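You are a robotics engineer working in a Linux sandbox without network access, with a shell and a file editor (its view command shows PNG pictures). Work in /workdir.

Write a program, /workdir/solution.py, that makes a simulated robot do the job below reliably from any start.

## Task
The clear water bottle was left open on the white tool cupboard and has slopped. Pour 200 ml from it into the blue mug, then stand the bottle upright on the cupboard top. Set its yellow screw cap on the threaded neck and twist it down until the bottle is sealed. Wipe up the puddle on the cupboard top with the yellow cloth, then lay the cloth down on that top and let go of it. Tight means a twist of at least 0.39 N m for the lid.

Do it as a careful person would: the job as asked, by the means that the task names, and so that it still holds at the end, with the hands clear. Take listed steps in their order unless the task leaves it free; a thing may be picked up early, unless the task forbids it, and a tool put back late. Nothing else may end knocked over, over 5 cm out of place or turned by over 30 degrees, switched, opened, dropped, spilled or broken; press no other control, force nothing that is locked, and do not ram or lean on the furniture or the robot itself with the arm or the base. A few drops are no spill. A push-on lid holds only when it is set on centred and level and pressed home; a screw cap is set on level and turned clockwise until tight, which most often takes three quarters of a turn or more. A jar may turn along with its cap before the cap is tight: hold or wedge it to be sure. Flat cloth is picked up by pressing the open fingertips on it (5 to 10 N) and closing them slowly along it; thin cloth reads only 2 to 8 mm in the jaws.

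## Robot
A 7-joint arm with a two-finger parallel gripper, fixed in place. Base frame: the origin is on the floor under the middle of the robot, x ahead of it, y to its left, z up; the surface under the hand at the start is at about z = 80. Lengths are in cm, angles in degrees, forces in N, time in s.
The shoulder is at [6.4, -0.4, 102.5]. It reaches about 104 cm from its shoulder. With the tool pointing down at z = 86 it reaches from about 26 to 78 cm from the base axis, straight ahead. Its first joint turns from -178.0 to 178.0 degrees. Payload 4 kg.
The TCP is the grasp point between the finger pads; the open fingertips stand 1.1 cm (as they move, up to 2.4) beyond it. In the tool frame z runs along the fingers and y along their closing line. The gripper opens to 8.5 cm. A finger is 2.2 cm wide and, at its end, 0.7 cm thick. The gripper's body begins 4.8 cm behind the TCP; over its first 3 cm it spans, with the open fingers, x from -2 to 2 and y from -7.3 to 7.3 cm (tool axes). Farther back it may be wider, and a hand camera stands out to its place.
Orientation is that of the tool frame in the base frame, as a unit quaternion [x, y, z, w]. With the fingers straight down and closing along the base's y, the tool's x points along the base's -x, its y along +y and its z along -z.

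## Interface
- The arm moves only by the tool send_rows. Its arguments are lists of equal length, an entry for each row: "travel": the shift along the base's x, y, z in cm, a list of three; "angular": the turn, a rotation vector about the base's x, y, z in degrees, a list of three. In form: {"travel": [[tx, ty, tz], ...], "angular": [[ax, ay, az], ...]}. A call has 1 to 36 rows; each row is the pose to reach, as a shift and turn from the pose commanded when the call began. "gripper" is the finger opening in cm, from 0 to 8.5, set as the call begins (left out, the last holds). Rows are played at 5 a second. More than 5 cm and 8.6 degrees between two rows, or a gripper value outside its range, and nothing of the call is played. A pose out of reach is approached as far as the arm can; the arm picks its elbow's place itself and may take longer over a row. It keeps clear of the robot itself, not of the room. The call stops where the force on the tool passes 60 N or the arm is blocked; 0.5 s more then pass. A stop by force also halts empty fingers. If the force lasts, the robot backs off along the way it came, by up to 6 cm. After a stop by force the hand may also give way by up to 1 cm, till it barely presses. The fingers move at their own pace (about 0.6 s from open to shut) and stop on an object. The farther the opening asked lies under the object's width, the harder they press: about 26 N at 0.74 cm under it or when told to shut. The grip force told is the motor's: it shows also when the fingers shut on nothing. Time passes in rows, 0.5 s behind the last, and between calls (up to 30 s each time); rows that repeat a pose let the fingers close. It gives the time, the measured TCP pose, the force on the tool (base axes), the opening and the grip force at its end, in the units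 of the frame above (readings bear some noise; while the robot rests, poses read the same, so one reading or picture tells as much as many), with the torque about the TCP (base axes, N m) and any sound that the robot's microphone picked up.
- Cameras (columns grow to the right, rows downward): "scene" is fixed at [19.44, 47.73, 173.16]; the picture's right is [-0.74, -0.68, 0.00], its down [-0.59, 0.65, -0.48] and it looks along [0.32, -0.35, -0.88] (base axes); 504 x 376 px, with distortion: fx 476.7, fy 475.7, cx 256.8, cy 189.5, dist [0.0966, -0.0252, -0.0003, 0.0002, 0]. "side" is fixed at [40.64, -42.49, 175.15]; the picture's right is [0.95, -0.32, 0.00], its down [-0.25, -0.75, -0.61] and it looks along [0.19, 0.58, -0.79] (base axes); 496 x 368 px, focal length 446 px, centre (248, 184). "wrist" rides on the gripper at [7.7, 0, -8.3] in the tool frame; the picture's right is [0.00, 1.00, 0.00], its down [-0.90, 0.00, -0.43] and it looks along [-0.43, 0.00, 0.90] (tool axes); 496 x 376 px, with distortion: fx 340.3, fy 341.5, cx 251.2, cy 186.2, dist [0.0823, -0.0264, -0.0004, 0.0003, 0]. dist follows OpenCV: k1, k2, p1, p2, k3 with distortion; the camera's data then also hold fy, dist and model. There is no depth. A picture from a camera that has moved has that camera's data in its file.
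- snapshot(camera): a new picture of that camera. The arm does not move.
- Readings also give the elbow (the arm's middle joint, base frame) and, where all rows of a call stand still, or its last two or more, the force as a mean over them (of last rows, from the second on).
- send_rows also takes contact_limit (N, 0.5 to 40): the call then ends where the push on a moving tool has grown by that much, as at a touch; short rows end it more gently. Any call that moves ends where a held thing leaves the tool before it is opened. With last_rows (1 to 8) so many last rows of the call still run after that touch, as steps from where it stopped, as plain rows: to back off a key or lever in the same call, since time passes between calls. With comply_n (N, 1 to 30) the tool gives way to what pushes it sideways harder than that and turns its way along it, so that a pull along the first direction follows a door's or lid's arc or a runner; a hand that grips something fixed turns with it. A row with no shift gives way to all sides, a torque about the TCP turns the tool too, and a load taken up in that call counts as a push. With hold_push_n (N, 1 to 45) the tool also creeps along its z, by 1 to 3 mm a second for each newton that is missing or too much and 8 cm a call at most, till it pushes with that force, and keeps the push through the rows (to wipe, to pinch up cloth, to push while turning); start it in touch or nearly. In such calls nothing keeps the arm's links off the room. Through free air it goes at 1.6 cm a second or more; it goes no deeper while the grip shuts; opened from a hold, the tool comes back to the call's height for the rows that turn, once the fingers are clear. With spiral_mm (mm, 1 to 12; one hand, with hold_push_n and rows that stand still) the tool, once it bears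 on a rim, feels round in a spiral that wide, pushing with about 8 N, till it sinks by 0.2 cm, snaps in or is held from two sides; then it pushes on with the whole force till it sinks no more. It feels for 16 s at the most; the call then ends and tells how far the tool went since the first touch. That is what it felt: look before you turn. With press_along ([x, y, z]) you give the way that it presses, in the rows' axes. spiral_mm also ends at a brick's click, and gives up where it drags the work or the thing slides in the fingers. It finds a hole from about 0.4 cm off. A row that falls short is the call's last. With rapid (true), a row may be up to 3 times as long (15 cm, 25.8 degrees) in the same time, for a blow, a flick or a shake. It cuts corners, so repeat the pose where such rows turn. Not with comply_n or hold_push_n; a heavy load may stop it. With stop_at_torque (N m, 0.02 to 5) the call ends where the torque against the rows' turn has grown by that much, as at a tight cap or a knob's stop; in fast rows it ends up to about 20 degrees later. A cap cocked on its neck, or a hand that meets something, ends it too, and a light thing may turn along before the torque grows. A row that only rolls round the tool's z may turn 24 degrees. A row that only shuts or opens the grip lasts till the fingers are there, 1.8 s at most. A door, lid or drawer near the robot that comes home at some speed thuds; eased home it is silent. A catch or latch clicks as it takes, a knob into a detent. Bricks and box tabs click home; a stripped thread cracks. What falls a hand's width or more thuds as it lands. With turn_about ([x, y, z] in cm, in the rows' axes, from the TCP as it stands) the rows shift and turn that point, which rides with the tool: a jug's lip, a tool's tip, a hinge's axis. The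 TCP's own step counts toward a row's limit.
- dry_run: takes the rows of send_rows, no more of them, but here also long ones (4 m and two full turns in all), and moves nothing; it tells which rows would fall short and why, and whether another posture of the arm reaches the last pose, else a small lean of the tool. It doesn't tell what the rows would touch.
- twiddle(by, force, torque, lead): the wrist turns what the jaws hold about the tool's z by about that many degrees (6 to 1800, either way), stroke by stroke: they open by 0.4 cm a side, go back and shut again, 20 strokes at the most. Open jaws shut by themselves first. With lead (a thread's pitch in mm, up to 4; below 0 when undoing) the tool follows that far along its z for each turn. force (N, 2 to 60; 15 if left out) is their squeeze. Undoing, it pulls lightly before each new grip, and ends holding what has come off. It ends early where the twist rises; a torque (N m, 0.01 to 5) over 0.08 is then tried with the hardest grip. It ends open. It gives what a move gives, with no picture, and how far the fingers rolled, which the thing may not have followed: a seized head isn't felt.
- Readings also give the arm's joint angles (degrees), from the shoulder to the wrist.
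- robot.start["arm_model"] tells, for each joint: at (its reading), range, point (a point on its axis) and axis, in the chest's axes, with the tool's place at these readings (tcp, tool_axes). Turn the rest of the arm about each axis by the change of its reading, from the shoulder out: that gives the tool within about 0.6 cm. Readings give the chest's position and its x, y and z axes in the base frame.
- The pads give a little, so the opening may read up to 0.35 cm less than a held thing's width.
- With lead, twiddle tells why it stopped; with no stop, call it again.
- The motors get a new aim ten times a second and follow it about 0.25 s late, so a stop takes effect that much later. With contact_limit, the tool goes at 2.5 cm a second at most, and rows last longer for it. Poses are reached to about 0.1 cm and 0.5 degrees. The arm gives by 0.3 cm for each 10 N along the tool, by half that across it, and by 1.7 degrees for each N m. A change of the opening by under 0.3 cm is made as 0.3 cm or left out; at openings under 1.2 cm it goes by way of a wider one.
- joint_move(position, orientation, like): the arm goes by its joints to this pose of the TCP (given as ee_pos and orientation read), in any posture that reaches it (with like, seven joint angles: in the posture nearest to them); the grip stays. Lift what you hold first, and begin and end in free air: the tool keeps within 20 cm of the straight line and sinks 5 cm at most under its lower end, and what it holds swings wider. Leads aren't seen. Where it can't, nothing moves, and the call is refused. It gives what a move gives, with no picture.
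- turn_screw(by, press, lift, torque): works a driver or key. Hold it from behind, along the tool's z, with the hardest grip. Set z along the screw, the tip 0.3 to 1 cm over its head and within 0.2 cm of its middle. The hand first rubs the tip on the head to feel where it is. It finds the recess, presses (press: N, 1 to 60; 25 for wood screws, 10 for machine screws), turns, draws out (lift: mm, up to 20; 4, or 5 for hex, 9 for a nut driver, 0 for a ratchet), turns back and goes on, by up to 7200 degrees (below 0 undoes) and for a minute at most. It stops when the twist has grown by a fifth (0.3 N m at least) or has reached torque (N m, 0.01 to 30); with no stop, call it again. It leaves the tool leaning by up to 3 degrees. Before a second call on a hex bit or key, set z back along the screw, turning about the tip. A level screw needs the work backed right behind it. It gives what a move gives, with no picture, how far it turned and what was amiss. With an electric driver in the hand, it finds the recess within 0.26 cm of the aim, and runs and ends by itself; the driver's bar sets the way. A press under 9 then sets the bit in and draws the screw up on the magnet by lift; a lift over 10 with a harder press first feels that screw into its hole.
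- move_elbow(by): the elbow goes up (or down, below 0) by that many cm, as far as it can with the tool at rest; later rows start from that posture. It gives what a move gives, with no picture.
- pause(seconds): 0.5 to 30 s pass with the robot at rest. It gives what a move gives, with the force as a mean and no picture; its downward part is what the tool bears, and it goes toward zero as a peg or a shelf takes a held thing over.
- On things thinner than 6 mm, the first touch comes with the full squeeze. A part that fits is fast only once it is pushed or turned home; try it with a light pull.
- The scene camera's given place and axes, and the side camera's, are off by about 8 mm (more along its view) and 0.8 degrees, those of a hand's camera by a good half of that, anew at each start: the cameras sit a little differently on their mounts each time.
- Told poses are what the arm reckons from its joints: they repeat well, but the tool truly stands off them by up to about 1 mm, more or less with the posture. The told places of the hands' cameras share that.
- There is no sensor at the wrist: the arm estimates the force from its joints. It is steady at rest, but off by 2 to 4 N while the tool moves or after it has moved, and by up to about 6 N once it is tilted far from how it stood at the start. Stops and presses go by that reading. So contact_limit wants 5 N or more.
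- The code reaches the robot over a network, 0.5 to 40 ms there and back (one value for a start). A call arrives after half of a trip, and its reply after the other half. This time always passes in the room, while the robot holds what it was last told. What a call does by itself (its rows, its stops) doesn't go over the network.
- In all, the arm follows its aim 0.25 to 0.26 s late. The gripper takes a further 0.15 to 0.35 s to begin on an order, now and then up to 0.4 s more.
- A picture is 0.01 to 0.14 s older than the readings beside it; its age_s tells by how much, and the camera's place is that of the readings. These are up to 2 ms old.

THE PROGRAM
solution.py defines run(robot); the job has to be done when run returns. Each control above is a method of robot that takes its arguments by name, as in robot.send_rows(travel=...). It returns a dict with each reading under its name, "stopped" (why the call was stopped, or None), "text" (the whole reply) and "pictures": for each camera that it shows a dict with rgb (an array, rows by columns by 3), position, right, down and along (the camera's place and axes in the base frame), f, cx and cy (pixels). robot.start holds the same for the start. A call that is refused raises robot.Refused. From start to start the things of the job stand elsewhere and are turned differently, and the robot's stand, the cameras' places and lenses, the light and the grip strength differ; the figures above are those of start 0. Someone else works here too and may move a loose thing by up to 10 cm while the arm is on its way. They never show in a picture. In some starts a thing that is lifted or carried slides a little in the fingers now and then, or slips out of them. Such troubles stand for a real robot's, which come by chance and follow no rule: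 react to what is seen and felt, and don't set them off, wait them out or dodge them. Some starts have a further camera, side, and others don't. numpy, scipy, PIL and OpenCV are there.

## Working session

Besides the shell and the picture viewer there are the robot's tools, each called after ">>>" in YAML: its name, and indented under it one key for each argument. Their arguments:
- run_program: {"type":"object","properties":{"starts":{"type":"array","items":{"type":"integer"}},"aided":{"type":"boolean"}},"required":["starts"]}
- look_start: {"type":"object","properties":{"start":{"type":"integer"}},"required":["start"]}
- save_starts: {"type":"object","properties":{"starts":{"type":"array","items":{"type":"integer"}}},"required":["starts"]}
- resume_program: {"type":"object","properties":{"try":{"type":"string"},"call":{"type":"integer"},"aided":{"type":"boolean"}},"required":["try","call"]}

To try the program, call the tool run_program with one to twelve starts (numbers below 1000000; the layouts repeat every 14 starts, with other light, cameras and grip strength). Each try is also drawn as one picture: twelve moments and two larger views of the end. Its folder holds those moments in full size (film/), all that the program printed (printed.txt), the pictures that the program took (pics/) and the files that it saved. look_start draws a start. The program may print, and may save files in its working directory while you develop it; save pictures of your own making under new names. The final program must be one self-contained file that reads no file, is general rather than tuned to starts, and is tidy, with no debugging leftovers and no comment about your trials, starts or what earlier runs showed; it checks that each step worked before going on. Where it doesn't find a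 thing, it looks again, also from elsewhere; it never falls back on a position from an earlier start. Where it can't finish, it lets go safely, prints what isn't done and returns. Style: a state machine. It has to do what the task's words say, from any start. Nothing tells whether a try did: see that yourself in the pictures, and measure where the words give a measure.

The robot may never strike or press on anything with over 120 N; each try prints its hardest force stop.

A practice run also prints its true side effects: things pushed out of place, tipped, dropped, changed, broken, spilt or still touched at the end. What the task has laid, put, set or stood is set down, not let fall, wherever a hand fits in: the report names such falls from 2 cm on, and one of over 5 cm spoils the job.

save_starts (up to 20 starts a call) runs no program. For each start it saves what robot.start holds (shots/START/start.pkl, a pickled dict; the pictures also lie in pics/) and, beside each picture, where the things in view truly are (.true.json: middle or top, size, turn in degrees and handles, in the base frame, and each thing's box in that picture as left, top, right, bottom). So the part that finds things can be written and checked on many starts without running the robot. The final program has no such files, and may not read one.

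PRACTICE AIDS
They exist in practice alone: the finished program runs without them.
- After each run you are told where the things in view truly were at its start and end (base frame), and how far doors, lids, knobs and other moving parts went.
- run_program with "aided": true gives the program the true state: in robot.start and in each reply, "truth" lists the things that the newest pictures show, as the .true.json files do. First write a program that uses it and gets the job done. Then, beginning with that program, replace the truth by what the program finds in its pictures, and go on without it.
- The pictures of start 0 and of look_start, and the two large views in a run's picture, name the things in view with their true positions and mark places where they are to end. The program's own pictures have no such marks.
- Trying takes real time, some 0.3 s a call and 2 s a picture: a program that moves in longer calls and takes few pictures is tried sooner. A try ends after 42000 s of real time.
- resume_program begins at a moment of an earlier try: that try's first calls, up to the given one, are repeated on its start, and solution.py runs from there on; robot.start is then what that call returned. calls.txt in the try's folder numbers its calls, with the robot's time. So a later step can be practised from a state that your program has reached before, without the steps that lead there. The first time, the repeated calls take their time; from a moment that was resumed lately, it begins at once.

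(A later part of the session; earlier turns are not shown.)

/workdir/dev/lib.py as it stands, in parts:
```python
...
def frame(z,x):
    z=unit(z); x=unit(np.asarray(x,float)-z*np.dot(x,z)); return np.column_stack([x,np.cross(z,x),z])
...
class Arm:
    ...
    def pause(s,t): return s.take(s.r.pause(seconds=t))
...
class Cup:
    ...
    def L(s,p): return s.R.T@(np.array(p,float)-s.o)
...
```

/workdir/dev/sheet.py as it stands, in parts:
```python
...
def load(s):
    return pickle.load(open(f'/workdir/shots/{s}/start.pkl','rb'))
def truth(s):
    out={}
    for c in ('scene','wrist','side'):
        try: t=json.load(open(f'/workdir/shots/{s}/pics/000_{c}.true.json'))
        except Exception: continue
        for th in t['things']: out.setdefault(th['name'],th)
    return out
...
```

View /workdir/view/a.png

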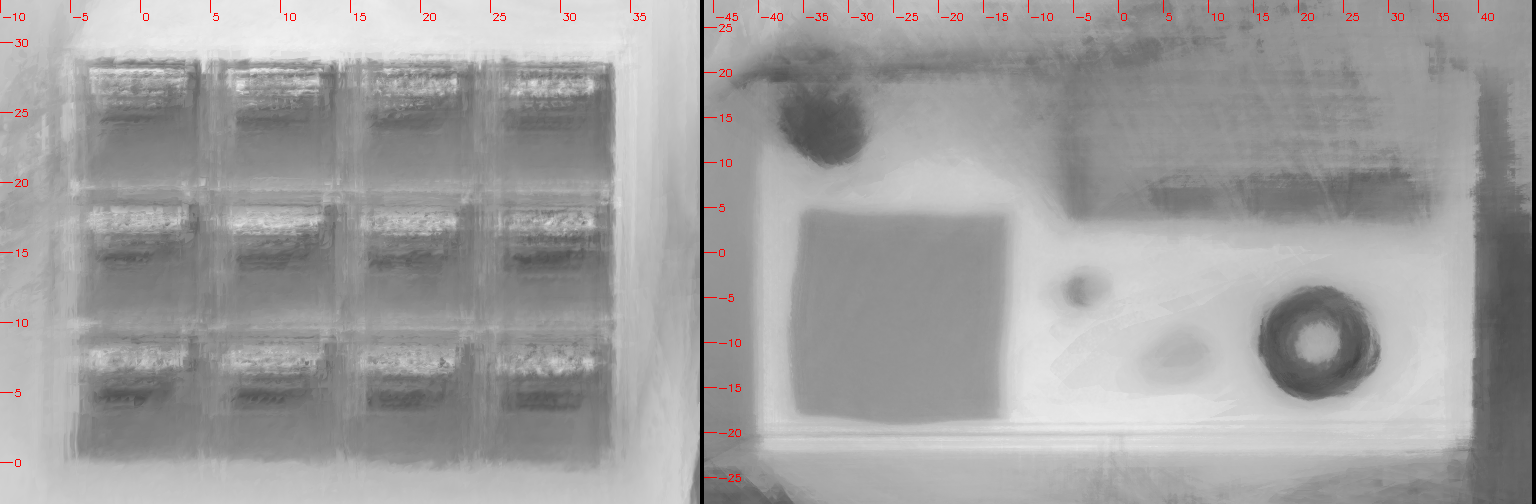

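```bash
mkdir -p /workdir/src; cd /workdir/src; cat > p1_core.py <<'EOF'
"""Pour 200 ml into the mug, seal the bottle and wipe up the puddle.

The job is a state machine (class Job). Each state looks, plans, acts, checks
the outcome and names the next state. Lengths are in cm, angles in degrees.

The bottle is too light to resist the twist that seals it. So once the cap is
run down, the hand tilts the bottle by its cap and wedges its foot into the
corner between the wall and the parts cabinet for the last part of the turn.
"""
from collections import Counter, namedtuple
from itertools import product

import cv2
import numpy as np
from scipy.interpolate import RegularGridInterpolator
from scipy.optimize import least_squares
from scipy.spatial.transform import Rotation

UP = np.array([0.0, 0.0, 1.0])
TOP = 80.0  # height of the cupboard top

# The furniture, from the middle of the top: u to the right, v to the wall, h up.
HALF_WIDTH, HALF_DEPTH, WALL = 39.5, 19.5, 21.1
CABINET_LEFT, CABINET_RIGHT, CABINET_FRONT, CABINET_HEIGHT = -5.2, 34.6, 3.5, 29.2

# The things of the job.
BOTTLE_HEIGHT, BOTTLE_RADIUS, FOOT_RADIUS, LIP_RADIUS = 21.3, 3.05, 2.5, 1.1
CAP_HEIGHT, CAP_RADIUS = 1.3, 1.6
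CAP_SEAT = 20.2  # height of the cap's lower edge once it is screwed down
MUG_HEIGHT, MUG_RADIUS = 9.5, 3.85
TAPE_HEIGHT, TAPE_RADIUS = 2.5, 5.6

TARGET_ML = 200.0
TIGHT_NM = 0.39


class Stuck(Exception):
    """The job cannot go on."""


# ------------------------------------------------------------------ geometry

def unit(vector):
    return np.asarray(vector, float) / np.linalg.norm(vector)


def rotation(axis, degrees):
    """Rotation matrix about an axis; a stack of them for several angles."""
    return Rotation.from_rotvec(np.multiply.outer(np.radians(degrees), unit(axis))).as_matrix()


def turn_between(first, second):
    """Rotation vector, in degrees, that takes one set of axes to another."""
    return Rotation.from_matrix(second @ first.T).as_rotvec(degrees=True)


def direction(heading, pitch=0.0):
    """Unit vector with a heading about the vertical and a pitch below level."""
    heading, pitch = np.radians([heading, pitch])
    return np.array([np.cos(heading) * np.cos(pitch), np.sin(heading) * np.cos(pitch), -np.sin(pitch)])


def heading_of(vector):
    return np.degrees(np.arctan2(vector[1], vector[0]))


def pointing(heading, pitch):
    """Axes with z along that direction and x, the camera's side, on top."""
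    x, z = direction(heading, pitch - 90), direction(heading, pitch)
    return np.column_stack([x, np.cross(z, x), z])


def at_height(point, height):
    """The point above or below this one at a height over the cupboard top."""
    return np.array([point[0], point[1], TOP + height])


def apart(first, second):
    """Level distance between two points."""
    return np.hypot(first[0] - second[0], first[1] - second[1])


def circle(centre, radius, count=48):
    angle = np.linspace(0, 2 * np.pi, count, endpoint=False)
    return centre + radius * np.column_stack([np.cos(angle), np.sin(angle), 0 * angle])


class Pose(namedtuple("Pose", "p R")):
    """A place and a set of axes in the base frame."""

    def moved(self, shift):
        return Pose(self.p + shift, self.R)

    def turned(self, axis, degrees, about):
        turn = rotation(axis, degrees)
        return Pose(about + turn @ (self.p - about), turn @ self.R)

    def to_base(self, points):
        return np.asarray(points, float) @ self.R.T + self.p

    def to_local(self, points):
        return (np.asarray(points, float) - self.p) @ self.R


def through(poses, step=3.0, turn_step=7.5):
    """Rows that lead from the first pose through the others in bounded steps."""
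    rows = []
    for start, goal in zip(poses, poses[1:]):
        shift, turn = goal.p - start.p, turn_between(start.R, goal.R)
        count = int(np.ceil(max(np.linalg.norm(shift) / step, np.linalg.norm(turn) / turn_step, 1)))
        parts = np.arange(1, count + 1) / count
        turns = Rotation.from_rotvec(np.outer(parts, turn), degrees=True).as_matrix()
        rows += [Pose(start.p + part * shift, each @ start.R) for part, each in zip(parts, turns)]
    return rows


def arc(pose, axis, degrees, about, step=7.5):
    """Rows that turn a pose about an axis through a point."""
    count = int(np.ceil(abs(degrees) / step))
    return [pose.turned(axis, degrees * i / count, about) for i in range(1, count + 1)]


# ------------------------------------------------------- the arm and the room

class Kinematics:
    """The arm's joints, both ways; the inverse keeps the elbow up."""

    def __init__(self, start):
        model = start["arm_model"]
        chest = Pose(np.array(start["chest position"]), np.array(start["chest axes"]).T)
        self.limits = np.array(model["range"])
        self.at = np.array(model["at"])
        self.points = chest.to_base(model["point"])
        self.axes = np.array(model["axis"]) @ chest.R.T
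        self.tool = Pose(chest.to_base(model["tcp"]), chest.R @ np.array(model["tool_axes"]).T)
        (tcp,), (self.straight,), (points,) = self.forward(np.zeros((1, 7)))
        self.shoulder = np.array([*points[0, :2], points[1, 2]])
        self.upper, self.fore, self.hand = np.diff([points[1, 2], points[3, 2], points[5, 2], tcp[2]])
        self.sideways = points[5, 1] - points[0, 1]

    def forward(self, joints):
        """TCP, tool axes and the joints' places for each row of joint angles."""
        axes, shift, points = np.eye(3), np.zeros((len(joints), 3)), []
        for point, axis, change in zip(self.points, self.axes, (joints - self.at).T):
            points.append(axes @ point + shift)
            axes = axes @ rotation(axis, change)
            shift = points[-1] - axes @ point
        return axes @ self.tool.p + shift, axes @ self.tool.R, np.stack(points, 1)

    def pose(self, joints):
        (tcp,), (axes,), _ = self.forward(joints[None])
        return Pose(tcp, axes)

    def inverse(self, path, bend):
        """Joint angles along a path, with the wrist bent one way (1) or the other (-1)."""
        axes = np.array([pose.R for pose in path])
        x, y, z = (np.array([pose.p for pose in path]) - self.hand * axes[:, :, 2] - self.shoulder).T
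        out = np.sqrt(np.maximum(x * x + y * y - self.sideways ** 2, 1.0))
        cosine = (out * out + z * z - self.upper ** 2 - self.fore ** 2) / (2 * self.upper * self.fore)
        elbow = np.arccos(np.clip(cosine, -1, 1))
        swing = np.arctan2(y, x) - np.arctan2(self.sideways, out)
        lift = np.arctan2(out, z) - np.arctan2(self.fore * np.sin(elbow), self.upper + self.fore * np.cos(elbow))
        forearm = Rotation.from_euler("ZY", np.column_stack([swing, lift + elbow])).as_matrix()
        wrist = forearm.transpose(0, 2, 1) @ axes @ self.straight.T
        twist = np.unwrap(-np.arctan2(bend * wrist[:, 1, 2], bend * wrist[:, 0, 2]))
        roll = np.unwrap(-np.arctan2(bend * wrist[:, 2, 1], -bend * wrist[:, 2, 0]))
        flex = bend * np.arccos(np.clip(wrist[:, 2, 2], -1, 1))
        return np.degrees(np.column_stack([swing, lift, 0 * swing, elbow, twist, flex, roll]))


def fingertip(opening):
    """How far the fingertips stand beyond the TCP."""
    return np.interp(opening, [0, 3.2, 5.2, 6.5, 8.5], [2.4, 2.3, 2.05, 1.75, 1.1])


def hand_balls(opening):
    """Balls (x, y, z, radius in the tool frame) round the fingers, and round the rest of the hand."""
    half, tip = opening / 2, fingertip(opening)
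    fingers = [(x, side * (half + 0.35), tip - 0.4, 0.45) for x in (-0.7, 0.7) for side in (-1, 1)]
    fingers += [(0, side * (half + 0.7), tip - 3.3, 1.2) for side in (-1, 1)]
    body = [(0, side * (3.3 + 0.45 * half), -6.0, 2.1) for side in (-1, 1)]
    body += [(0, 0, z, 4.4) for z in (-9.5, -14, -19, -25, -31)]
    body += [(8.4, 0, -10.2, 2.9), (5.5, 2.2, -19, 3.2), (5.5, -2.2, -19, 3.2)]
    return np.array(fingers), np.array(body)


class Room:
    """Where the cupboard stands and where the things on it were last seen."""

    def __init__(self):
        self.frame = None
        self.places = {}  # name -> middle of the thing's foot
        self.handle = None  # heading of the mug's handle
        self.outlines = {}  # name -> polygon on the top, for the cloth and the puddle

    @property
    def ahead(self):
        """Heading towards the wall."""
        return heading_of(self.frame.R[:, 1])

    def point(self, u, v, h=0.0):
        return self.frame.to_base([u, v, h])

    def cylinders(self):
        """The standing things as (name, foot, radius, height)."""
        sizes = dict(bottle=[(BOTTLE_RADIUS, 15.0), (1.9, BOTTLE_HEIGHT + 0.5)], cap=[(CAP_RADIUS, CAP_HEIGHT)],
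                     mug=[(MUG_RADIUS, MUG_HEIGHT)], tape=[(TAPE_RADIUS, TAPE_HEIGHT)])
        found = [(name, foot, *size) for name, foot in self.places.items() for size in sizes[name]]
        if "mug" in self.places and self.handle is not None:
            found += [("mug", self.places["mug"] + out * direction(self.handle), 1.3, height)
                      for out, height in ((4.8, 8.7), (6.6, 7.8))]
        return found

    def distance(self, points, skip=()):
        """Distance from each point to the nearest obstacle that is not skipped."""
        local = self.frame.to_local(points)
        nearest = WALL - local[..., 1]
        boxes = [("top", (-HALF_WIDTH, -HALF_DEPTH - 2, -TOP), (HALF_WIDTH, WALL, 0)),
                 ("cabinet", (CABINET_LEFT, CABINET_FRONT, 0), (CABINET_RIGHT, WALL, CABINET_HEIGHT)),
                 ("handles", (CABINET_LEFT + 2, CABINET_FRONT - 1.6, 4), (CABINET_RIGHT, WALL, CABINET_HEIGHT - 3)),
                 ("brackets", (CABINET_LEFT + 3, WALL - 9, 0), (CABINET_RIGHT, WALL, CABINET_HEIGHT + 9))]
        for name, low, high in boxes:
            if name not in skip:
                beyond = np.maximum(np.maximum(low - local, local - high), 0)
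                nearest = np.minimum(nearest, np.linalg.norm(beyond, axis=-1))
        for name, foot, radius, height in self.cylinders():
            if name not in skip:
                offset = points - foot
                out = np.maximum(np.linalg.norm(offset[..., :2], axis=-1) - radius, 0)
                nearest = np.minimum(nearest, np.hypot(out, np.maximum(offset[..., 2] - height, 0)))
        return nearest

    def free_radius(self, point, skip=()):
        """Radius of the bare, dry patch of the top round a point."""
        u, v, _ = self.frame.to_local(point)
        gaps = [HALF_WIDTH - abs(u), HALF_DEPTH - abs(v), self.distance(at_height(point, 1.0), ("top", *skip))]
        gaps += [-cv2.pointPolygonTest(outline[:, :2].astype(np.float32), (point[0], point[1]), True)
                 for name, outline in self.outlines.items() if name not in skip]
        return min(gaps)

    def in_sight(self, eye, target):
        """Whether the furniture leaves the line between two points free."""
        line = eye + np.outer(np.linspace(0, 0.93, 40), target - eye)
        return self.distance(line, ("top", "brackets", *self.places)).min() > 0


Plan = namedtuple("Plan", "cost joints path detail")


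class Planner:
    """Rates paths of the tool by their room to the obstacles and to the joints' limits."""

    def __init__(self, kinematics, room):
        self.kinematics, self.room = kinematics, room

    def clearances(self, joints, opening, skip=(), load=None):
        """Least distance to the room of the fingers with their load, and of the rest."""
        tcp, axes, points = self.kinematics.forward(joints)

        def gap(balls, ignored):
            centres = tcp[:, None] + balls[:, :3] @ axes.transpose(0, 2, 1)
            return (self.room.distance(centres, ignored) - balls[:, 3]).min()

        fingers, body = hand_balls(opening)
        if load is not None:
            fingers = np.vstack([fingers, load])
        forearm = np.stack([points[:, 5] + part * (points[:, 3] - points[:, 5]) for part in (0.3, 0.6, 1)], 1)
        rest = min(gap(body, skip), self.room.distance(forearm).min() - 6.0)
        return gap(fingers, ("top", *skip)), rest

    def rate(self, path, opening, skip=(), load=None, bends=(1, -1), penalty=0.0, detail=None):
        """The path as a Plan with its better wrist bend, or None if it cannot be driven."""
        plans = []
        for bend in bends:
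            joints = self.kinematics.inverse(path, bend)
            low, high = self.kinematics.limits.T
            spare = np.minimum(joints - low, high - joints).min(0)
            slack = [*((spare - [5, 5, 5, 5, 15, 5, 15]) / [20, 15, 20, 15, 40, 15, 40]),
                     (joints[:, 3].min() - 18) / 20, (np.abs(joints[:, 5]).min() - 10) / 20]
            if min(slack) > 0:
                fingers, rest = self.clearances(joints, opening, skip, load)
                slack += [fingers / 1.5, (rest - 0.3) / 2.5]
            if min(slack) > 0:
                shortfall = np.maximum(1 - np.array(slack), 0)
                cost = (shortfall ** 2).sum() + (shortfall[-2:] ** 4).sum() * 3 + np.abs(joints[0, 4]) / 900
                plans.append(Plan(cost + penalty, joints[0], path, detail))
        return best(plans)

    def joint_route(self, start, goal, opening):
        """Postures between which the joints can run straight, drawing the arm up where needed."""
        def raised(joints, by):
            return joints - [0, by, 0, 0, 0, 0, 0]

        def room_on(route):
            joints = np.vstack([np.linspace(a, b, 25) for a, b in zip(route, route[1:])])
            lowest = self.kinematics.forward(joints)[0][:, 2].min() - TOP
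            return min(*self.clearances(joints, opening), lowest - 3.0)

        routes = [[start, goal]]
        routes += [[start, raised((start + goal) / 2, by), goal] for by in (10, 20)]
        routes += [[start, raised(start, by), raised(goal, by), goal] for by in (10, 20, 35, 50)]
        wanted = min(3.0, 0.8 * room_on([start, start]), 0.8 * room_on([goal, goal]))
        for route in routes:
            if room_on(route) >= wanted:
                return [each for a, b in zip(route, route[1:]) for each in self._legs(a, b)]
        raise Stuck("the arm finds no free way")

    def _legs(self, start, goal):
        """Splits a joint move until the tool keeps near its straight line in each part."""
        tcp = self.kinematics.forward(np.linspace(start, goal, 15))[0]
        bulge = np.linalg.norm(tcp - np.linspace(tcp[0], tcp[-1], 15), axis=1).max()
        if bulge < 12 and tcp[:, 2].min() > min(tcp[0, 2], tcp[-1, 2]) - 2.5:
            return [goal]
        middle = (start + goal) / 2
        return self._legs(start, middle) + self._legs(middle, goal)


def best(plans):
    return min((plan for plan in plans if plan), key=lambda plan: plan.cost, default=None)


class Arm:
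    """The robot's controls in terms of poses, and its latest readings."""

    def __init__(self, robot):
        self.robot = robot
        self._note(robot.start)

    def _note(self, reply):
        self.pose = Pose(np.array(reply["ee_pos"], float), Rotation.from_quat(reply["orientation"]).as_matrix())
        self.joints = np.array(reply["joint angles"], float)
        self.force = np.array(reply.get("mean force", reply["force"]), float)
        self.torque = np.array(reply["wrist_torque"], float)
        self.width, self.squeeze = reply["grip_width"], reply["grasp_force"]
        self.time, self.stopped = reply["time"], reply["stopped"]

    @property
    def bend(self):
        return 1 if self.joints[5] >= 0 else -1

    def play(self, path, **options):
        """Plays the poses as rows; False if the robot stopped on the way."""
        rows = through([self.pose, *path], 4.0, 8.0)
        calls = int(np.ceil(len(rows) / 36))
        for index in np.array_split(np.arange(len(rows)), calls):
            self._note(self.robot.send_rows(
                travel=[(rows[i].p - self.pose.p).tolist() for i in index],
                angular=[turn_between(self.pose.R, rows[i].R).tolist() for i in index], **options))
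            if self.stopped:
                return False
        return True

    def move(self, *goals, step=2.5, **options):
        """Goes straight through the poses; False if the robot stopped on the way."""
        return self.play(through([self.pose, *goals], step), **options)

    def settle_at(self, goal, within=0.12):
        """Takes out what is left between the tool and a pose nearby."""
        if np.linalg.norm(goal.p - self.pose.p) > within:
            self.play([goal, goal])

    def touch(self, shift, limit=6.0, step=0.25):
        """Goes by that shift at most; True if it met something."""
        return not self.move(self.pose.moved(shift), step=step, contact_limit=limit)

    def press(self, newtons, along, path=None, rows=6, **options):
        """Pushes that hard along a direction, standing still or following a path."""
        return self.play(path or [self.pose] * rows, hold_push_n=newtons, press_along=along.tolist(), **options)

    def grip(self, opening, rows=4):
        self.play([self.pose] * rows, gripper=opening)

    def rest(self, seconds=0.5):
        self._note(self.robot.pause(seconds=seconds))

    def swing(self, pose, joints):
        """Goes to a pose by the joints, in the posture given."""
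        self._note(self.robot.joint_move(position=pose.p.tolist(), like=joints.tolist(),
                                         orientation=Rotation.from_matrix(pose.R).as_quat().tolist()))
        if not self.stopped and np.linalg.norm(pose.p - self.pose.p) > 0.3:
            self.rest()
        return not self.stopped
EOF
cd /workdir; python3 - <<'EOF'
import sys; sys.path[:0]=['dev','src']
from p1_core import *; from sheet import load
np.set_printoptions(precision=2,suppress=True)
for s in (0,8,11):
    d=load(s); k=Kinematics(d); print(k.shoulder,k.upper,k.fore,k.hand,k.sideways)
    P=Pose(np.array(d['ee_pos']),Rotation.from_quat(d['orientation']).as_matrix())
    print(d['joint angles'],k.inverse([P],1),k.inverse([P],-1))
    q=np.array([20,50,0,110,35,-70,10.]); p=k.pose(q); print(k.inverse([p],-1))
EOF
grep -h -i "lid\|touch\|over" runs/008_start0/printed.txt | cut -c1-160 | tail -8; cut -c1-200 runs/010_start0/printed.txt | head -24
```

```text
[  6.01  -0.01 102.49] 42.074068794636574 31.429928766045805 30.950009320641527 0.1138730403566701
[47.4, 2.6, -0.2, 85.0, 0.0, 92.4, 132.4] [[ 47.71   2.6    0.    85.03   0.01  92.36 132.41]] [[  47.71    2.6     0.     85.03 -179.99  -92.36  -47.59]]
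[[ 20.02  49.99   0.   110.01  34.97 -70.    10.02]]
[  5.99  -0.   102.48] 42.08019456917164 31.43449988077552 30.950019738672268 0.11532289101453168
[93.4, 8.3, -0.1, 83.0, 0.0, 88.6, 86.5] [[93.45  8.27  0.   83.09  0.   88.53 86.53]] [[  93.45    8.27    0.     83.09 -180.    -88.53  -93.47]]
[[ 20.01  49.99   0.   110.05  34.97 -70.03  10.01]]
[  6.    0.  102.5] 42.074646878387796 31.438043468000274 30.949997023860988 0.12351120916290181
[12.7, 12.8, 30.7, 79.0, -6.5, 90.0, -162.7] [[ -10.49   12.29   -0.     78.19   -0.01   89.52 -169.5 ]] [[-10.49  12.29  -0.    78.19 179.99 -89.52  10.5 ]]
[[ 20.01  50.01   0.   110.02  34.98 -70.02  10.03]]
     lid {'centre': [50.2, 13.5, 103.9], 'yaw': 135.0, 'tilt': 0, 'foot_top_z': [103.2, 104.5]}
     lid {'centre': [58.5, 30.2, 102.3], 'yaw': 135.0, 'tilt': 0, 'foot_top_z': [101.7, 103.0]}
over t 70.9 p [ 58.53  30.16 104.38] F [ 0.7  1.6 -1. ] T [-0.25  0.27  0.03] w 3.12 17.9 q [ 28.5  44.1  -3.5  41.2   2.5  94.7 104.2] None 
touch t 73.7 p [ 58.52  30.14 103.36] F [0.5 1.2 0.5] T [-0.15  0.11  0.02] w 3.12 17.5 q [ 28.4  44.   -3.7  43.3   2.6  92.8 104.1] stopped in row 11: the for
     lid {'centre': [58.5, 30.2, 101.3], 'yaw': 135.0, 'tilt': 0, 'foot_top_z': [100.6, 102.0]}
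turn z 103.23 F [0.31 0.17 7.83] Tz 0.05 w 3.12 q7 47.6 | lid 75.0 [100.6, 101.9] bottle 68.0 [58.5, 30.2, 90.7] 0 rel 59.0  
   unload 103.24 2.77
open at 103.06
turn z 103.13 F [0.85 0.86 8.49] Tz 0.1 w 3.12 q7 37.2 | lid -35.0 [100.5, 101.8] bottle 67.0 [58.6, 30.1, 90.6] 0 rel 168.0  
   unload 103.13 3.55
   unload 103.13 2.69
open at 103.08
push 15 z 103.1 F [-0.12 -0.68 14.42] Tz -0.08 w 3.17 q7 139.3 | lid -35.0 [100.5, 101.8] bottle 67.0 [58.6, 30.1, 90.6] 0 rel 168.0  
   turn z 103.07 F [-0.05 -0.2  14.3 ] Tz -0.02 w 3.17 q7 115.9 | lid -60.0 [100.4, 101.7] bottle 67.0 [58.6, 30.1, 90.6] 0 rel 193.0  
   turn z 103.04 F [ 0.01  2.06 14.87] Tz 0.02 w 3.17 q7 92.5 | lid -85.0 [100.4, 101.7] bottle 67.0 [58.6, 30.1, 90.7] 0 rel 218.0  
   turn z 103.01 F [-0.31  0.88 15.39] Tz -0.09 w 3.17 q7 69.3 | lid -110.0 [100.4, 101.7] bottle 67.0 [58.6, 30.1, 90.6] 0 rel 243.0  
push 25 z 103.0 F [-1.32 -0.19 24.19] Tz -0.1 w 3.17 q7 69.1 | lid -110.0 [100.4, 101.7] bottle 67.0 [58.6, 30.1, 90.6] 0 rel 243.0  
   turn z 102.99 F [-0.31 -0.68 24.44] Tz 0.07 w 3.17 q7 61.9 | lid -118.0 [100.4, 101.7] bottle 64.0 [58.6, 30.2, 90.6] 0 rel 248.0  
   turn z 102.99 F [ 1.14  0.71 24.96] Tz 0.1 w 3.17 q7 54.4 | lid -126.0 [100.4, 101.7] bottle 56.0 [58.6, 30.2, 90.6] 0 rel 248.0  
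   turn z 102.98 F [ 0.86 -1.62 24.29] Tz 0.18 w 3.17 q7 46.8 | lid -134.0 [100.4, 101.7] bottle 48.0 [58.6, 30.2, 90.6] 0 rel 248.0  
push 35 z 102.96 F [-0.34 -2.62 33.86] Tz 0.08 w 3.17 q7 46.3 | lid -134.0 [100.4, 101.7] bottle 47.0 [58.6, 30.2, 90.6] 0 rel 247.0  
   turn z 102.9 F [-0.76 -0.11 35.7 ] Tz 0.23 w 3.17 q7 39.3 | lid -141.0 [100.4, 101.7] bottle 42.0 [58.6, 30.3, 90.6] 0 rel 249.0  
   turn z 102.83 F [-0.83  0.38 34.25] Tz 0.25 w 3.17 q7 31.9 | lid -148.0 [100.4, 101.7] bottle 36.0 [58.7, 30.3, 90.6] 0 rel 250.0  
   turn z 102.78 F [ 0.39  1.66 34.62] Tz 0.28 w 3.17 q7 24.6 | lid -155.0 [100.4, 101.7] bottle 29.0 [58.7, 30.3, 90.6] 0 rel 250.0  
push 45 z 100.24 F [-0.43 -0.39 38.01] Tz 0.13 w 3.07 q7 23.9 | lid -155.0 [100.4, 101.7] bottle 29.0 [58.7, 30.3, 90.6] 0 rel 250.0  
   turn z 99.92 F [-3.52 -0.97 41.98] Tz 0.09 w 3.29 q7 16.2 | lid -157.0 [100.4, 101.7] bottle 27.0 [58.7, 30.4, 90.6] 0 rel 250.0  
   turn z 99.54 F [-1.72 -0.99 42.06] Tz 0.04 w 3.48 q7 8.7 | lid -157.0 [100.4, 101.7] bottle 27.0 [58.7, 30.4, 90.6] 0 rel 250.0  
   turn z 99.16 F [-0.12 -0.12 40.8 ] Tz 0.37 w 3.67 q7 1.9 | lid -159.0 [100.4, 101.7] bottle 25.0 [58.7, 30.4, 90.6] 0 rel 250.0  
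   turn z 98.81 F [-1.52  0.48 42.82] Tz 0.36 w 3.89 q7 -5.2 | lid -166.0 [100.4, 101.7] bottle 18.0 [58.8, 30.5, 90.6] 0 rel 250.0  
```

```bash
cd /workdir/src; python3 - <<'EOF'
s=open('p1_core.py').read()
s=s.replace("        self.sideways = points[5, 1] - points[0, 1]\n","")
s=s.replace("out = np.sqrt(np.maximum(x * x + y * y - self.sideways ** 2, 1.0))","out, swing = np.hypot(x, y), np.arctan2(y, x)")
s=s.replace("        swing = np.arctan2(y, x) - np.arctan2(self.sideways, out)\n","")
s=s.replace("CAP_SEAT = 20.2","CAP_SEAT = 20.4")
open('p1_core.py','w').write(s)
EOF
cat > p2_vision.py <<'EOF'
from p1_core import *


# -------------------------------------------------------------------- seeing

class View:
    """A picture with its camera (x right, y down, z along) and its colours."""

    def __init__(self, picture):
        axes = np.column_stack([picture["right"], picture["down"], picture["along"]])
        self.told = Pose(np.array(picture["position"], float), Rotation.from_matrix(axes).as_matrix())
        self.camera = self.told
        self.lens = np.array([[picture["f"], 0, picture["cx"]],
                              [0, picture.get("fy", picture["f"]), picture["cy"]], [0, 0, 1]], float)
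        self.distortion = np.array(picture.get("dist", np.zeros(5)), float)
        rgb = np.asarray(picture["rgb"], np.float32) + 4
        grey = rgb[(rgb.min(2) > 0.7 * rgb.max(2)) & (rgb.min(2) > 60) & (rgb.max(2) < 254)]
        cast = np.median(grey / grey.mean(1, keepdims=True), axis=0) if len(grey) > 500 else np.ones(3)
        self.rgb = rgb / cast.astype(np.float32)
        red, green, blue = self.rgb.transpose(2, 0, 1)
        brightest = np.maximum(self.rgb.max(2), 45)
        self.yellow = np.clip(((np.minimum(red, green) - blue) / brightest - 0.2) / 0.25, 0, 1)
        self.blue = np.clip(((blue - np.maximum(red, 0.7 * green)) / brightest - 0.25) / 0.25, 0, 1)
        self.light = np.log(self.rgb.mean(2))
        self.tint = np.log((green + blue) / (2 * red))  # water is a little blue-green
        self.clear = np.ones(red.shape, np.float32)  # 0 where the hand is in the way
        self.found = {}  # name -> place of each thing that shows

    def project(self, points):
        """Pixels of points in the base frame; far outside for what is beside or behind the camera."""
        x, y, z = np.moveaxis(self.camera.to_local(points), -1, 0)
        outside = np.hypot(x, y) > 1.3 * z
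        x, y = x / np.maximum(z, 1e-6), y / np.maximum(z, 1e-6)
        k1, k2, p1, p2, k3 = self.distortion
        r2 = np.minimum(x * x + y * y, 2.0)
        gain = 1 + r2 * (k1 + r2 * (k2 + r2 * k3))
        column = x * gain + 2 * p1 * x * y + p2 * (r2 + 2 * x * x)
        row = y * gain + 2 * p2 * x * y + p1 * (r2 + 2 * y * y)
        pixels = np.stack([column, row], -1) * np.diag(self.lens)[:2] + self.lens[:2, 2]
        return np.where(outside[..., None], np.clip(pixels * 3, -3000, 3000) - (z <= 0)[..., None] * 9000, pixels)

    def slopes(self, pixels):
        """Rays through pixels in the camera's axes, each with z = 1."""
        flat = cv2.undistortPoints(np.array(pixels, float).reshape(-1, 1, 2), self.lens, self.distortion)[:, 0]
        return np.column_stack([flat, np.ones(len(flat))])

    def on_level(self, pixels, height):
        """Where the rays through pixels meet a level above the cupboard top."""
        rays = self.slopes(pixels) @ self.camera.R.T
        return self.camera.p + rays * ((TOP + height - self.camera.p[2]) / rays[:, 2:])

    def sample(self, image, points):
        """An image's values at a table of points, NaN where they do not show."""
        pixels = self.project(points).astype(np.float32)
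        return cv2.remap(np.where(self.clear > 0, image, np.float32(np.nan)), pixels[..., 0], pixels[..., 1],
                         cv2.INTER_LINEAR, borderValue=np.nan)

    def paint(self, points):
        """Mask of the convex body with these corners."""
        mask = np.zeros(self.clear.shape, np.uint8)
        hull = cv2.convexHull(np.round(self.project(points) * 16).astype(np.int32))
        return cv2.fillConvexPoly(mask, hull, 255, cv2.LINE_AA, 4).astype(np.float32) / 255

    def hide_fingers(self, tool, opening):
        half, tip = opening / 2, fingertip(opening)
        for side in (-1, 1):
            corners = [(x * wide, side * (half + y), z) for x in (-1, 1)
                       for wide, z, out in ((1.5, tip + 0.3, 1.2), (1.7, -1.5, 2.4), (2.2, -3.0, 2.8))
                       for y in (-0.35, out)]
            self.clear[self.paint(tool.to_base(corners)) > 0] = 0


# Round things: colour, radius, heights of the coloured part's foot and top, radius of the opening on top.
Shape = namedtuple("Shape", "colour radius low high mouth")
SHAPES = dict(
    cap=Shape("yellow", CAP_RADIUS - 0.03, 0.0, CAP_HEIGHT - 0.05, 0.0),
    bottle=Shape("yellow", 1.55, 19.6, 20.05, 1.2),  # the ring round its neck
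    mug=Shape("blue", MUG_RADIUS, 0.2, MUG_HEIGHT, 3.6),
    tape=Shape("blue", TAPE_RADIUS, 0.0, TAPE_HEIGHT, 4.1))
CAPPED = Shape("yellow", CAP_RADIUS - 0.03, 19.6, CAP_SEAT + CAP_HEIGHT - 0.05, 0.0)


def match_shape(view, shape, foot):
    """Slides a round thing's outline over its colour; gives how well it fits and where its foot is."""
    middle = (shape.low + shape.high) / 2
    colour = getattr(view, shape.colour) * view.clear
    for reach in (0.8, 0.25, 0.1):
        anchor = view.project(at_height(foot, middle))
        size = view.lens[0, 0] * shape.radius / np.linalg.norm(at_height(foot, middle) - view.camera.p)
        ends = np.vstack([circle(at_height(foot, height), shape.radius) for height in (shape.low, shape.high)])
        body = view.paint(ends)
        if not 3 < size < 150 or body.sum() < 20:
            return 0.0, foot
        coloured = body * (1 - view.paint(circle(at_height(foot, shape.high), shape.mouth)) * (shape.mouth > 0))
        width = 2 * int(max(2, size / 4)) + 1
        around = cv2.dilate(body, cv2.getStructuringElement(cv2.MORPH_ELLIPSE, (width, width))) - coloured
        x, y, w, h = cv2.boundingRect(np.uint8(coloured + around > 0))
        pad = int(max(3, reach * size))
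        window = np.pad(colour, pad)[y:y + h + 2 * pad, x:x + w + 2 * pad]
        fits = cv2.matchTemplate(cv2.GaussianBlur(window, (0, 0), 1.2),
                                 (coloured - around)[y:y + h, x:x + w], cv2.TM_CCORR)
        foot = at_height(view.on_level(anchor + peak(fits) - pad, middle)[0], 0)
    pixels = view.project(ends)
    whole = (pixels > 1).all() and (pixels < np.array(colour.shape[::-1]) - 2).all()
    if not whole or (coloured * view.clear).sum() < 0.93 * coloured.sum():
        return 0.0, foot
    return (colour * coloured).sum() / coloured.sum() - 1.5 * (colour * around).sum() / around.sum(), foot


def peak(scores):
    """Column and row of the highest score, to a fraction of a cell."""
    row, column = np.array(np.unravel_index(scores[1:-1, 1:-1].argmax(), np.subtract(scores.shape, 2))) + 1
    lines = scores[row, column - 1:column + 2], scores[row - 1:row + 2, column]
    return np.array([column, row]) + [np.clip((c - a) / max(4 * b - 2 * a - 2 * c, 1e-6), -1, 1) for a, b, c in lines]


def blobs(mask, least):
    """Outlines of a mask's patches of at least so many pixels, the largest first."""
    outlines, _ = cv2.findContours(np.uint8(mask), cv2.RETR_EXTERNAL, cv2.CHAIN_APPROX_NONE)
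    sized = [(cv2.contourArea(cv2.convexHull(outline)), outline[:, 0]) for outline in outlines]
    return [outline for area, outline in sorted(sized, key=lambda pair: -pair[0]) if area >= least]


def area_of(outline):
    return cv2.contourArea(outline[:, :2].astype(np.float32))


def middle_of(outline):
    moments = cv2.moments(outline[:, :2].astype(np.float32))
    return np.array([moments["m10"] / moments["m00"], moments["m01"] / moments["m00"], TOP])


def furniture_marks(gap):
    """Pairs of points on the furniture, so far apart, of which the first looks darker than the second."""
    left, right, front, high = CABINET_LEFT, CABINET_RIGHT, CABINET_FRONT, CABINET_HEIGHT
    pairs = []

    def add(start, end, count, dark, bright):
        pairs.extend((point + dark, point + bright) for point in np.linspace(start, end, count))

    half = gap / 2
    for side in (-1, 1):
        add((side * HALF_WIDTH, -17, 0), (side * HALF_WIDTH, 10, 0), 7, (side * half, 0, 0), (-side * half, 0, 0))
    add((-37, HALF_DEPTH, 0), (left - 2, HALF_DEPTH, 0), 16, (0, min(half, 1), 0), (0, -half, 0))
    drawers = (right - left - 0.9) / 4, (high - 0.5) / 3
    if gap > 1.5:
        add((-37, -HALF_DEPTH - 2, 0), (37, -HALF_DEPTH - 2, 0), 16, (0, -half, 0), (0, half, 0))
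        add((left + 2, front, 0), (right - 2, front, 0), 12, (0, 0, 3.5), (0, -gap, 0))
        add((left + 2, front, high), (right - 2, front, high), 12, (0, 0, -4.5), (0, gap, 0))
        for u, out in ((left, -1), (right, 1)):
            add((u, front, 4), (u, front, high - 5), 8, (-3 * out, 0, 0), (half * out, 0, 0))
        for column, row in product(range(4), range(3)):
            u, h = left + 0.45 + (column + 0.5) * drawers[0], row * drawers[1]
            add((u, front, h), (u, front, h), 1, (0, -0.8, 5.3), (0, 0, 7.6))
        return np.array(pairs)
    for side in (-1, 1):
        add((-37, -HALF_DEPTH - 0.1, 0), (37, -HALF_DEPTH - 0.1, 0), 24, (0, 0, 0), (0, side * gap, 0))
        for column, row in product(range(5), range(3)):
            u, h = left + 0.45 + column * drawers[0], row * drawers[1]
            if 0 <= column + side / 2 <= 4:
                add((u, front, h + 1.8), (u, front, h + 4.2), 2, (side * gap, 0, 0), (0, 0, 0))
        for column, row in product(range(4), range(4)):
            u, h = left + 0.45 + (column + 0.5) * drawers[0], 0.25 + row * drawers[1]
            if 0 <= row + side / 2 <= 3:
                add((u - 3.6, front, h), (u + 3.6, front, h), 2, (0, 0, side * gap), (0, 0, 0))
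    return np.array(pairs)


def furniture_scores(views, marks, places, blur):
    """How well the furniture's marks show for each of its places (x, y, heading)."""
    total = np.zeros(len(places))
    for view in views:
        light = cv2.GaussianBlur(view.light, (0, 0), blur)
        for index in np.array_split(np.arange(len(places)), len(places) // 1500 + 1):
            points = marks.reshape(-1, 3) @ rotation(UP, places[index, 2]).transpose(0, 2, 1)
            points += np.column_stack([places[index, :2], np.full(len(index), TOP)])[:, None]
            seen = view.sample(light, points)
            total[index] += np.nansum(np.tanh((seen[:, 1::2] - seen[:, ::2]) / 0.25), axis=1)
    return total / len(marks)


def refine_furniture(views, place, stages):
    """Narrows the furniture's place down on ever finer grids of (gap of the marks, step, blur)."""
    grid = np.array(list(product(range(-3, 4), repeat=3)), float) * [1, 1, 1.6]
    for gap, step, blur in stages:
        places = place + grid * step
        scores = furniture_scores(views, furniture_marks(gap), places, blur)
        place = places[scores.argmax()]
    return place, scores.max()


def search_furniture(views, cloth):
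    """The furniture's place, given a point on its top and that its front faces the robot."""
    u, v, heading = np.array(list(product(np.arange(-34, 35, 2.0), np.arange(-14, 15, 2.0), range(0, 360, 4)))).T
    turns = rotation(UP, heading)
    middles = cloth - u[:, None] * turns[:, :, 0] - v[:, None] * turns[:, :, 1]
    facing = (middles[:, :2] * turns[:, :2, 1]).sum(1) > HALF_DEPTH + 10
    places = np.column_stack([middles[:, :2], heading])[facing]
    scores = furniture_scores(views, furniture_marks(4.0), places, 3.0)
    refined = [refine_furniture(views, places[i], [(2.0, 0.6, 1.5)]) for i in np.argsort(-scores)[:12]]
    return max(refined, key=lambda pair: pair[1])
EOF
cd /workdir; cat > dev/t_fur.py <<'EOF'
import sys,time; sys.path[:0]=['/workdir/dev','/workdir/src']
from p2_vision import *; from sheet import load,truth
from lib import Cup
np.set_printoptions(precision=1,suppress=True,linewidth=200)
for s in range(20):
    d=load(s); t=truth(s); c=Cup(t['tool cupboard top']); V={k:View(p) for k,p in d['pictures'].items()}
    tool=Pose(np.array(d['ee_pos']),Rotation.from_quat(d['orientation']).as_matrix()); V['wrist'].hide_fingers(tool,8.5)
    v=V['scene']; cl=middle_of(v.on_level(blobs(v.yellow>.5,100)[0],.3)); out=[]
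    t0=time.time()
    for names in (['scene'],['side'],['scene','wrist']):
        p,sc=search_furniture([V[n] for n in names],cl)
        out.append('%s %5.1f %.2f'%(c.L([*p[:2],80])[:2],(p[2]-t['tool cupboard top']['yaw']+180)%360-180,sc))
    print(s,' | '.join(out),'%.0fs'%(time.time()-t0))
EOF
python3 dev/t_fur.py
```

```text
0 [ 2.2 -0.5]  -0.9 0.47 | [ 0.1 -1.2]   0.0 0.69 | [ 0.2 -0.5]   1.0 0.68 2s
1 [-0.9 -1.9]  -0.9 0.67 | [0.7 0.5]   1.0 0.39 | [ 0.8 -1.9]  -0.9 0.82 2s
2 [ 1.8 -3.7]   1.0 0.66 | [-1.3 -1.6]  -0.1 0.62 | [ 0.5 -3.3]   1.0 0.71 2s
3 [ 1.8 -1.5]  -0.1 0.72 | [-0.3 -0.4]   0.0 0.56 | [ 1.4 -1.4]   0.0 0.96 1s
4 [-1.3 -0.6]  -1.1 0.65 | [ 0.8 -1.6]   0.0 0.49 | [-1.2 -0.7]  -0.9 0.87 1s
5 [0.8 1.4]  -3.0 0.62 | [ 0.5 -0. ]  -1.9 0.53 | [0.2 0.5]  -0.9 0.69 2s
6 [1.3 1. ]  -0.1 0.49 | [-0.7  1.2]  -0.9 0.56 | [1.3 1. ]  -0.1 0.63 1s
7 [-1.8 -0.5]  -2.0 0.66 | [0.  0.8]  -0.9 0.61 | [-1.7 -0.8]  -1.1 0.86 2s
8 [-0.3 -3.4]   1.1 0.46 | [-1. -1.]   0.0 0.65 | [-0.3 -3.1]   1.1 0.51 2s
9 [-1.5 -1.2]  -0.1 0.76 | [-0.  -1.3]   0.0 0.63 | [-0.7 -1.2]  -0.1 0.96 2s
10 [-2.4 -1. ]   0.0 0.66 | [-1.1 -2.1]  -0.9 0.53 | [-1.9 -1. ]  -0.1 0.83 1s
11 [-2.7 -2.4]   0.0 0.73 | [ 0.5 -0.8]   3.9 0.58 | [-2.2 -2.2]  -0.1 0.84 1s
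12 [-1.4 -1.4]  -0.9 0.46 | [-8.1  0.7]  26.1 0.43 | [ 0.6 -0.8]  -1.1 0.60 2s
13 [-1.2 -0.4]   4.0 0.56 | [-0.3 -1.1]   1.0 0.60 | [-1.3 -0.7]   1.0 0.80 2s
14 [-0.2  1.7]  -0.1 0.59 | [-0.6 -2.6]   0.0 0.64 | [0.1 1.1]   3.9 0.67 2s
15 [ 0.8 -0.3]   0.0 0.65 | [ 0.5 -1.2]  -0.1 0.69 | [-0.1 -0.3]   1.0 0.85 1s
16 [0.6 0.8]  -0.1 0.69 | [ 0.3 -0.2]   1.0 0.60 | [0.6 0.9]   0.0 0.67 2s
17 [ 1.  -0.5]   0.0 0.75 | [-1.8 -0.5]   1.0 0.52 | [ 1.1 -0.6]  -0.1 0.89 1s
18 [-1.3 -1.4]   0.0 0.62 | [-0.7 -1.4]  -0.9 0.63 | [-1.  -1.1]   0.0 0.71 1s
19 [-1.   1.5]   0.0 0.56 | [-1.7  1. ]   1.0 0.66 | [-1.7  1.7]   2.1 0.70 2s
```

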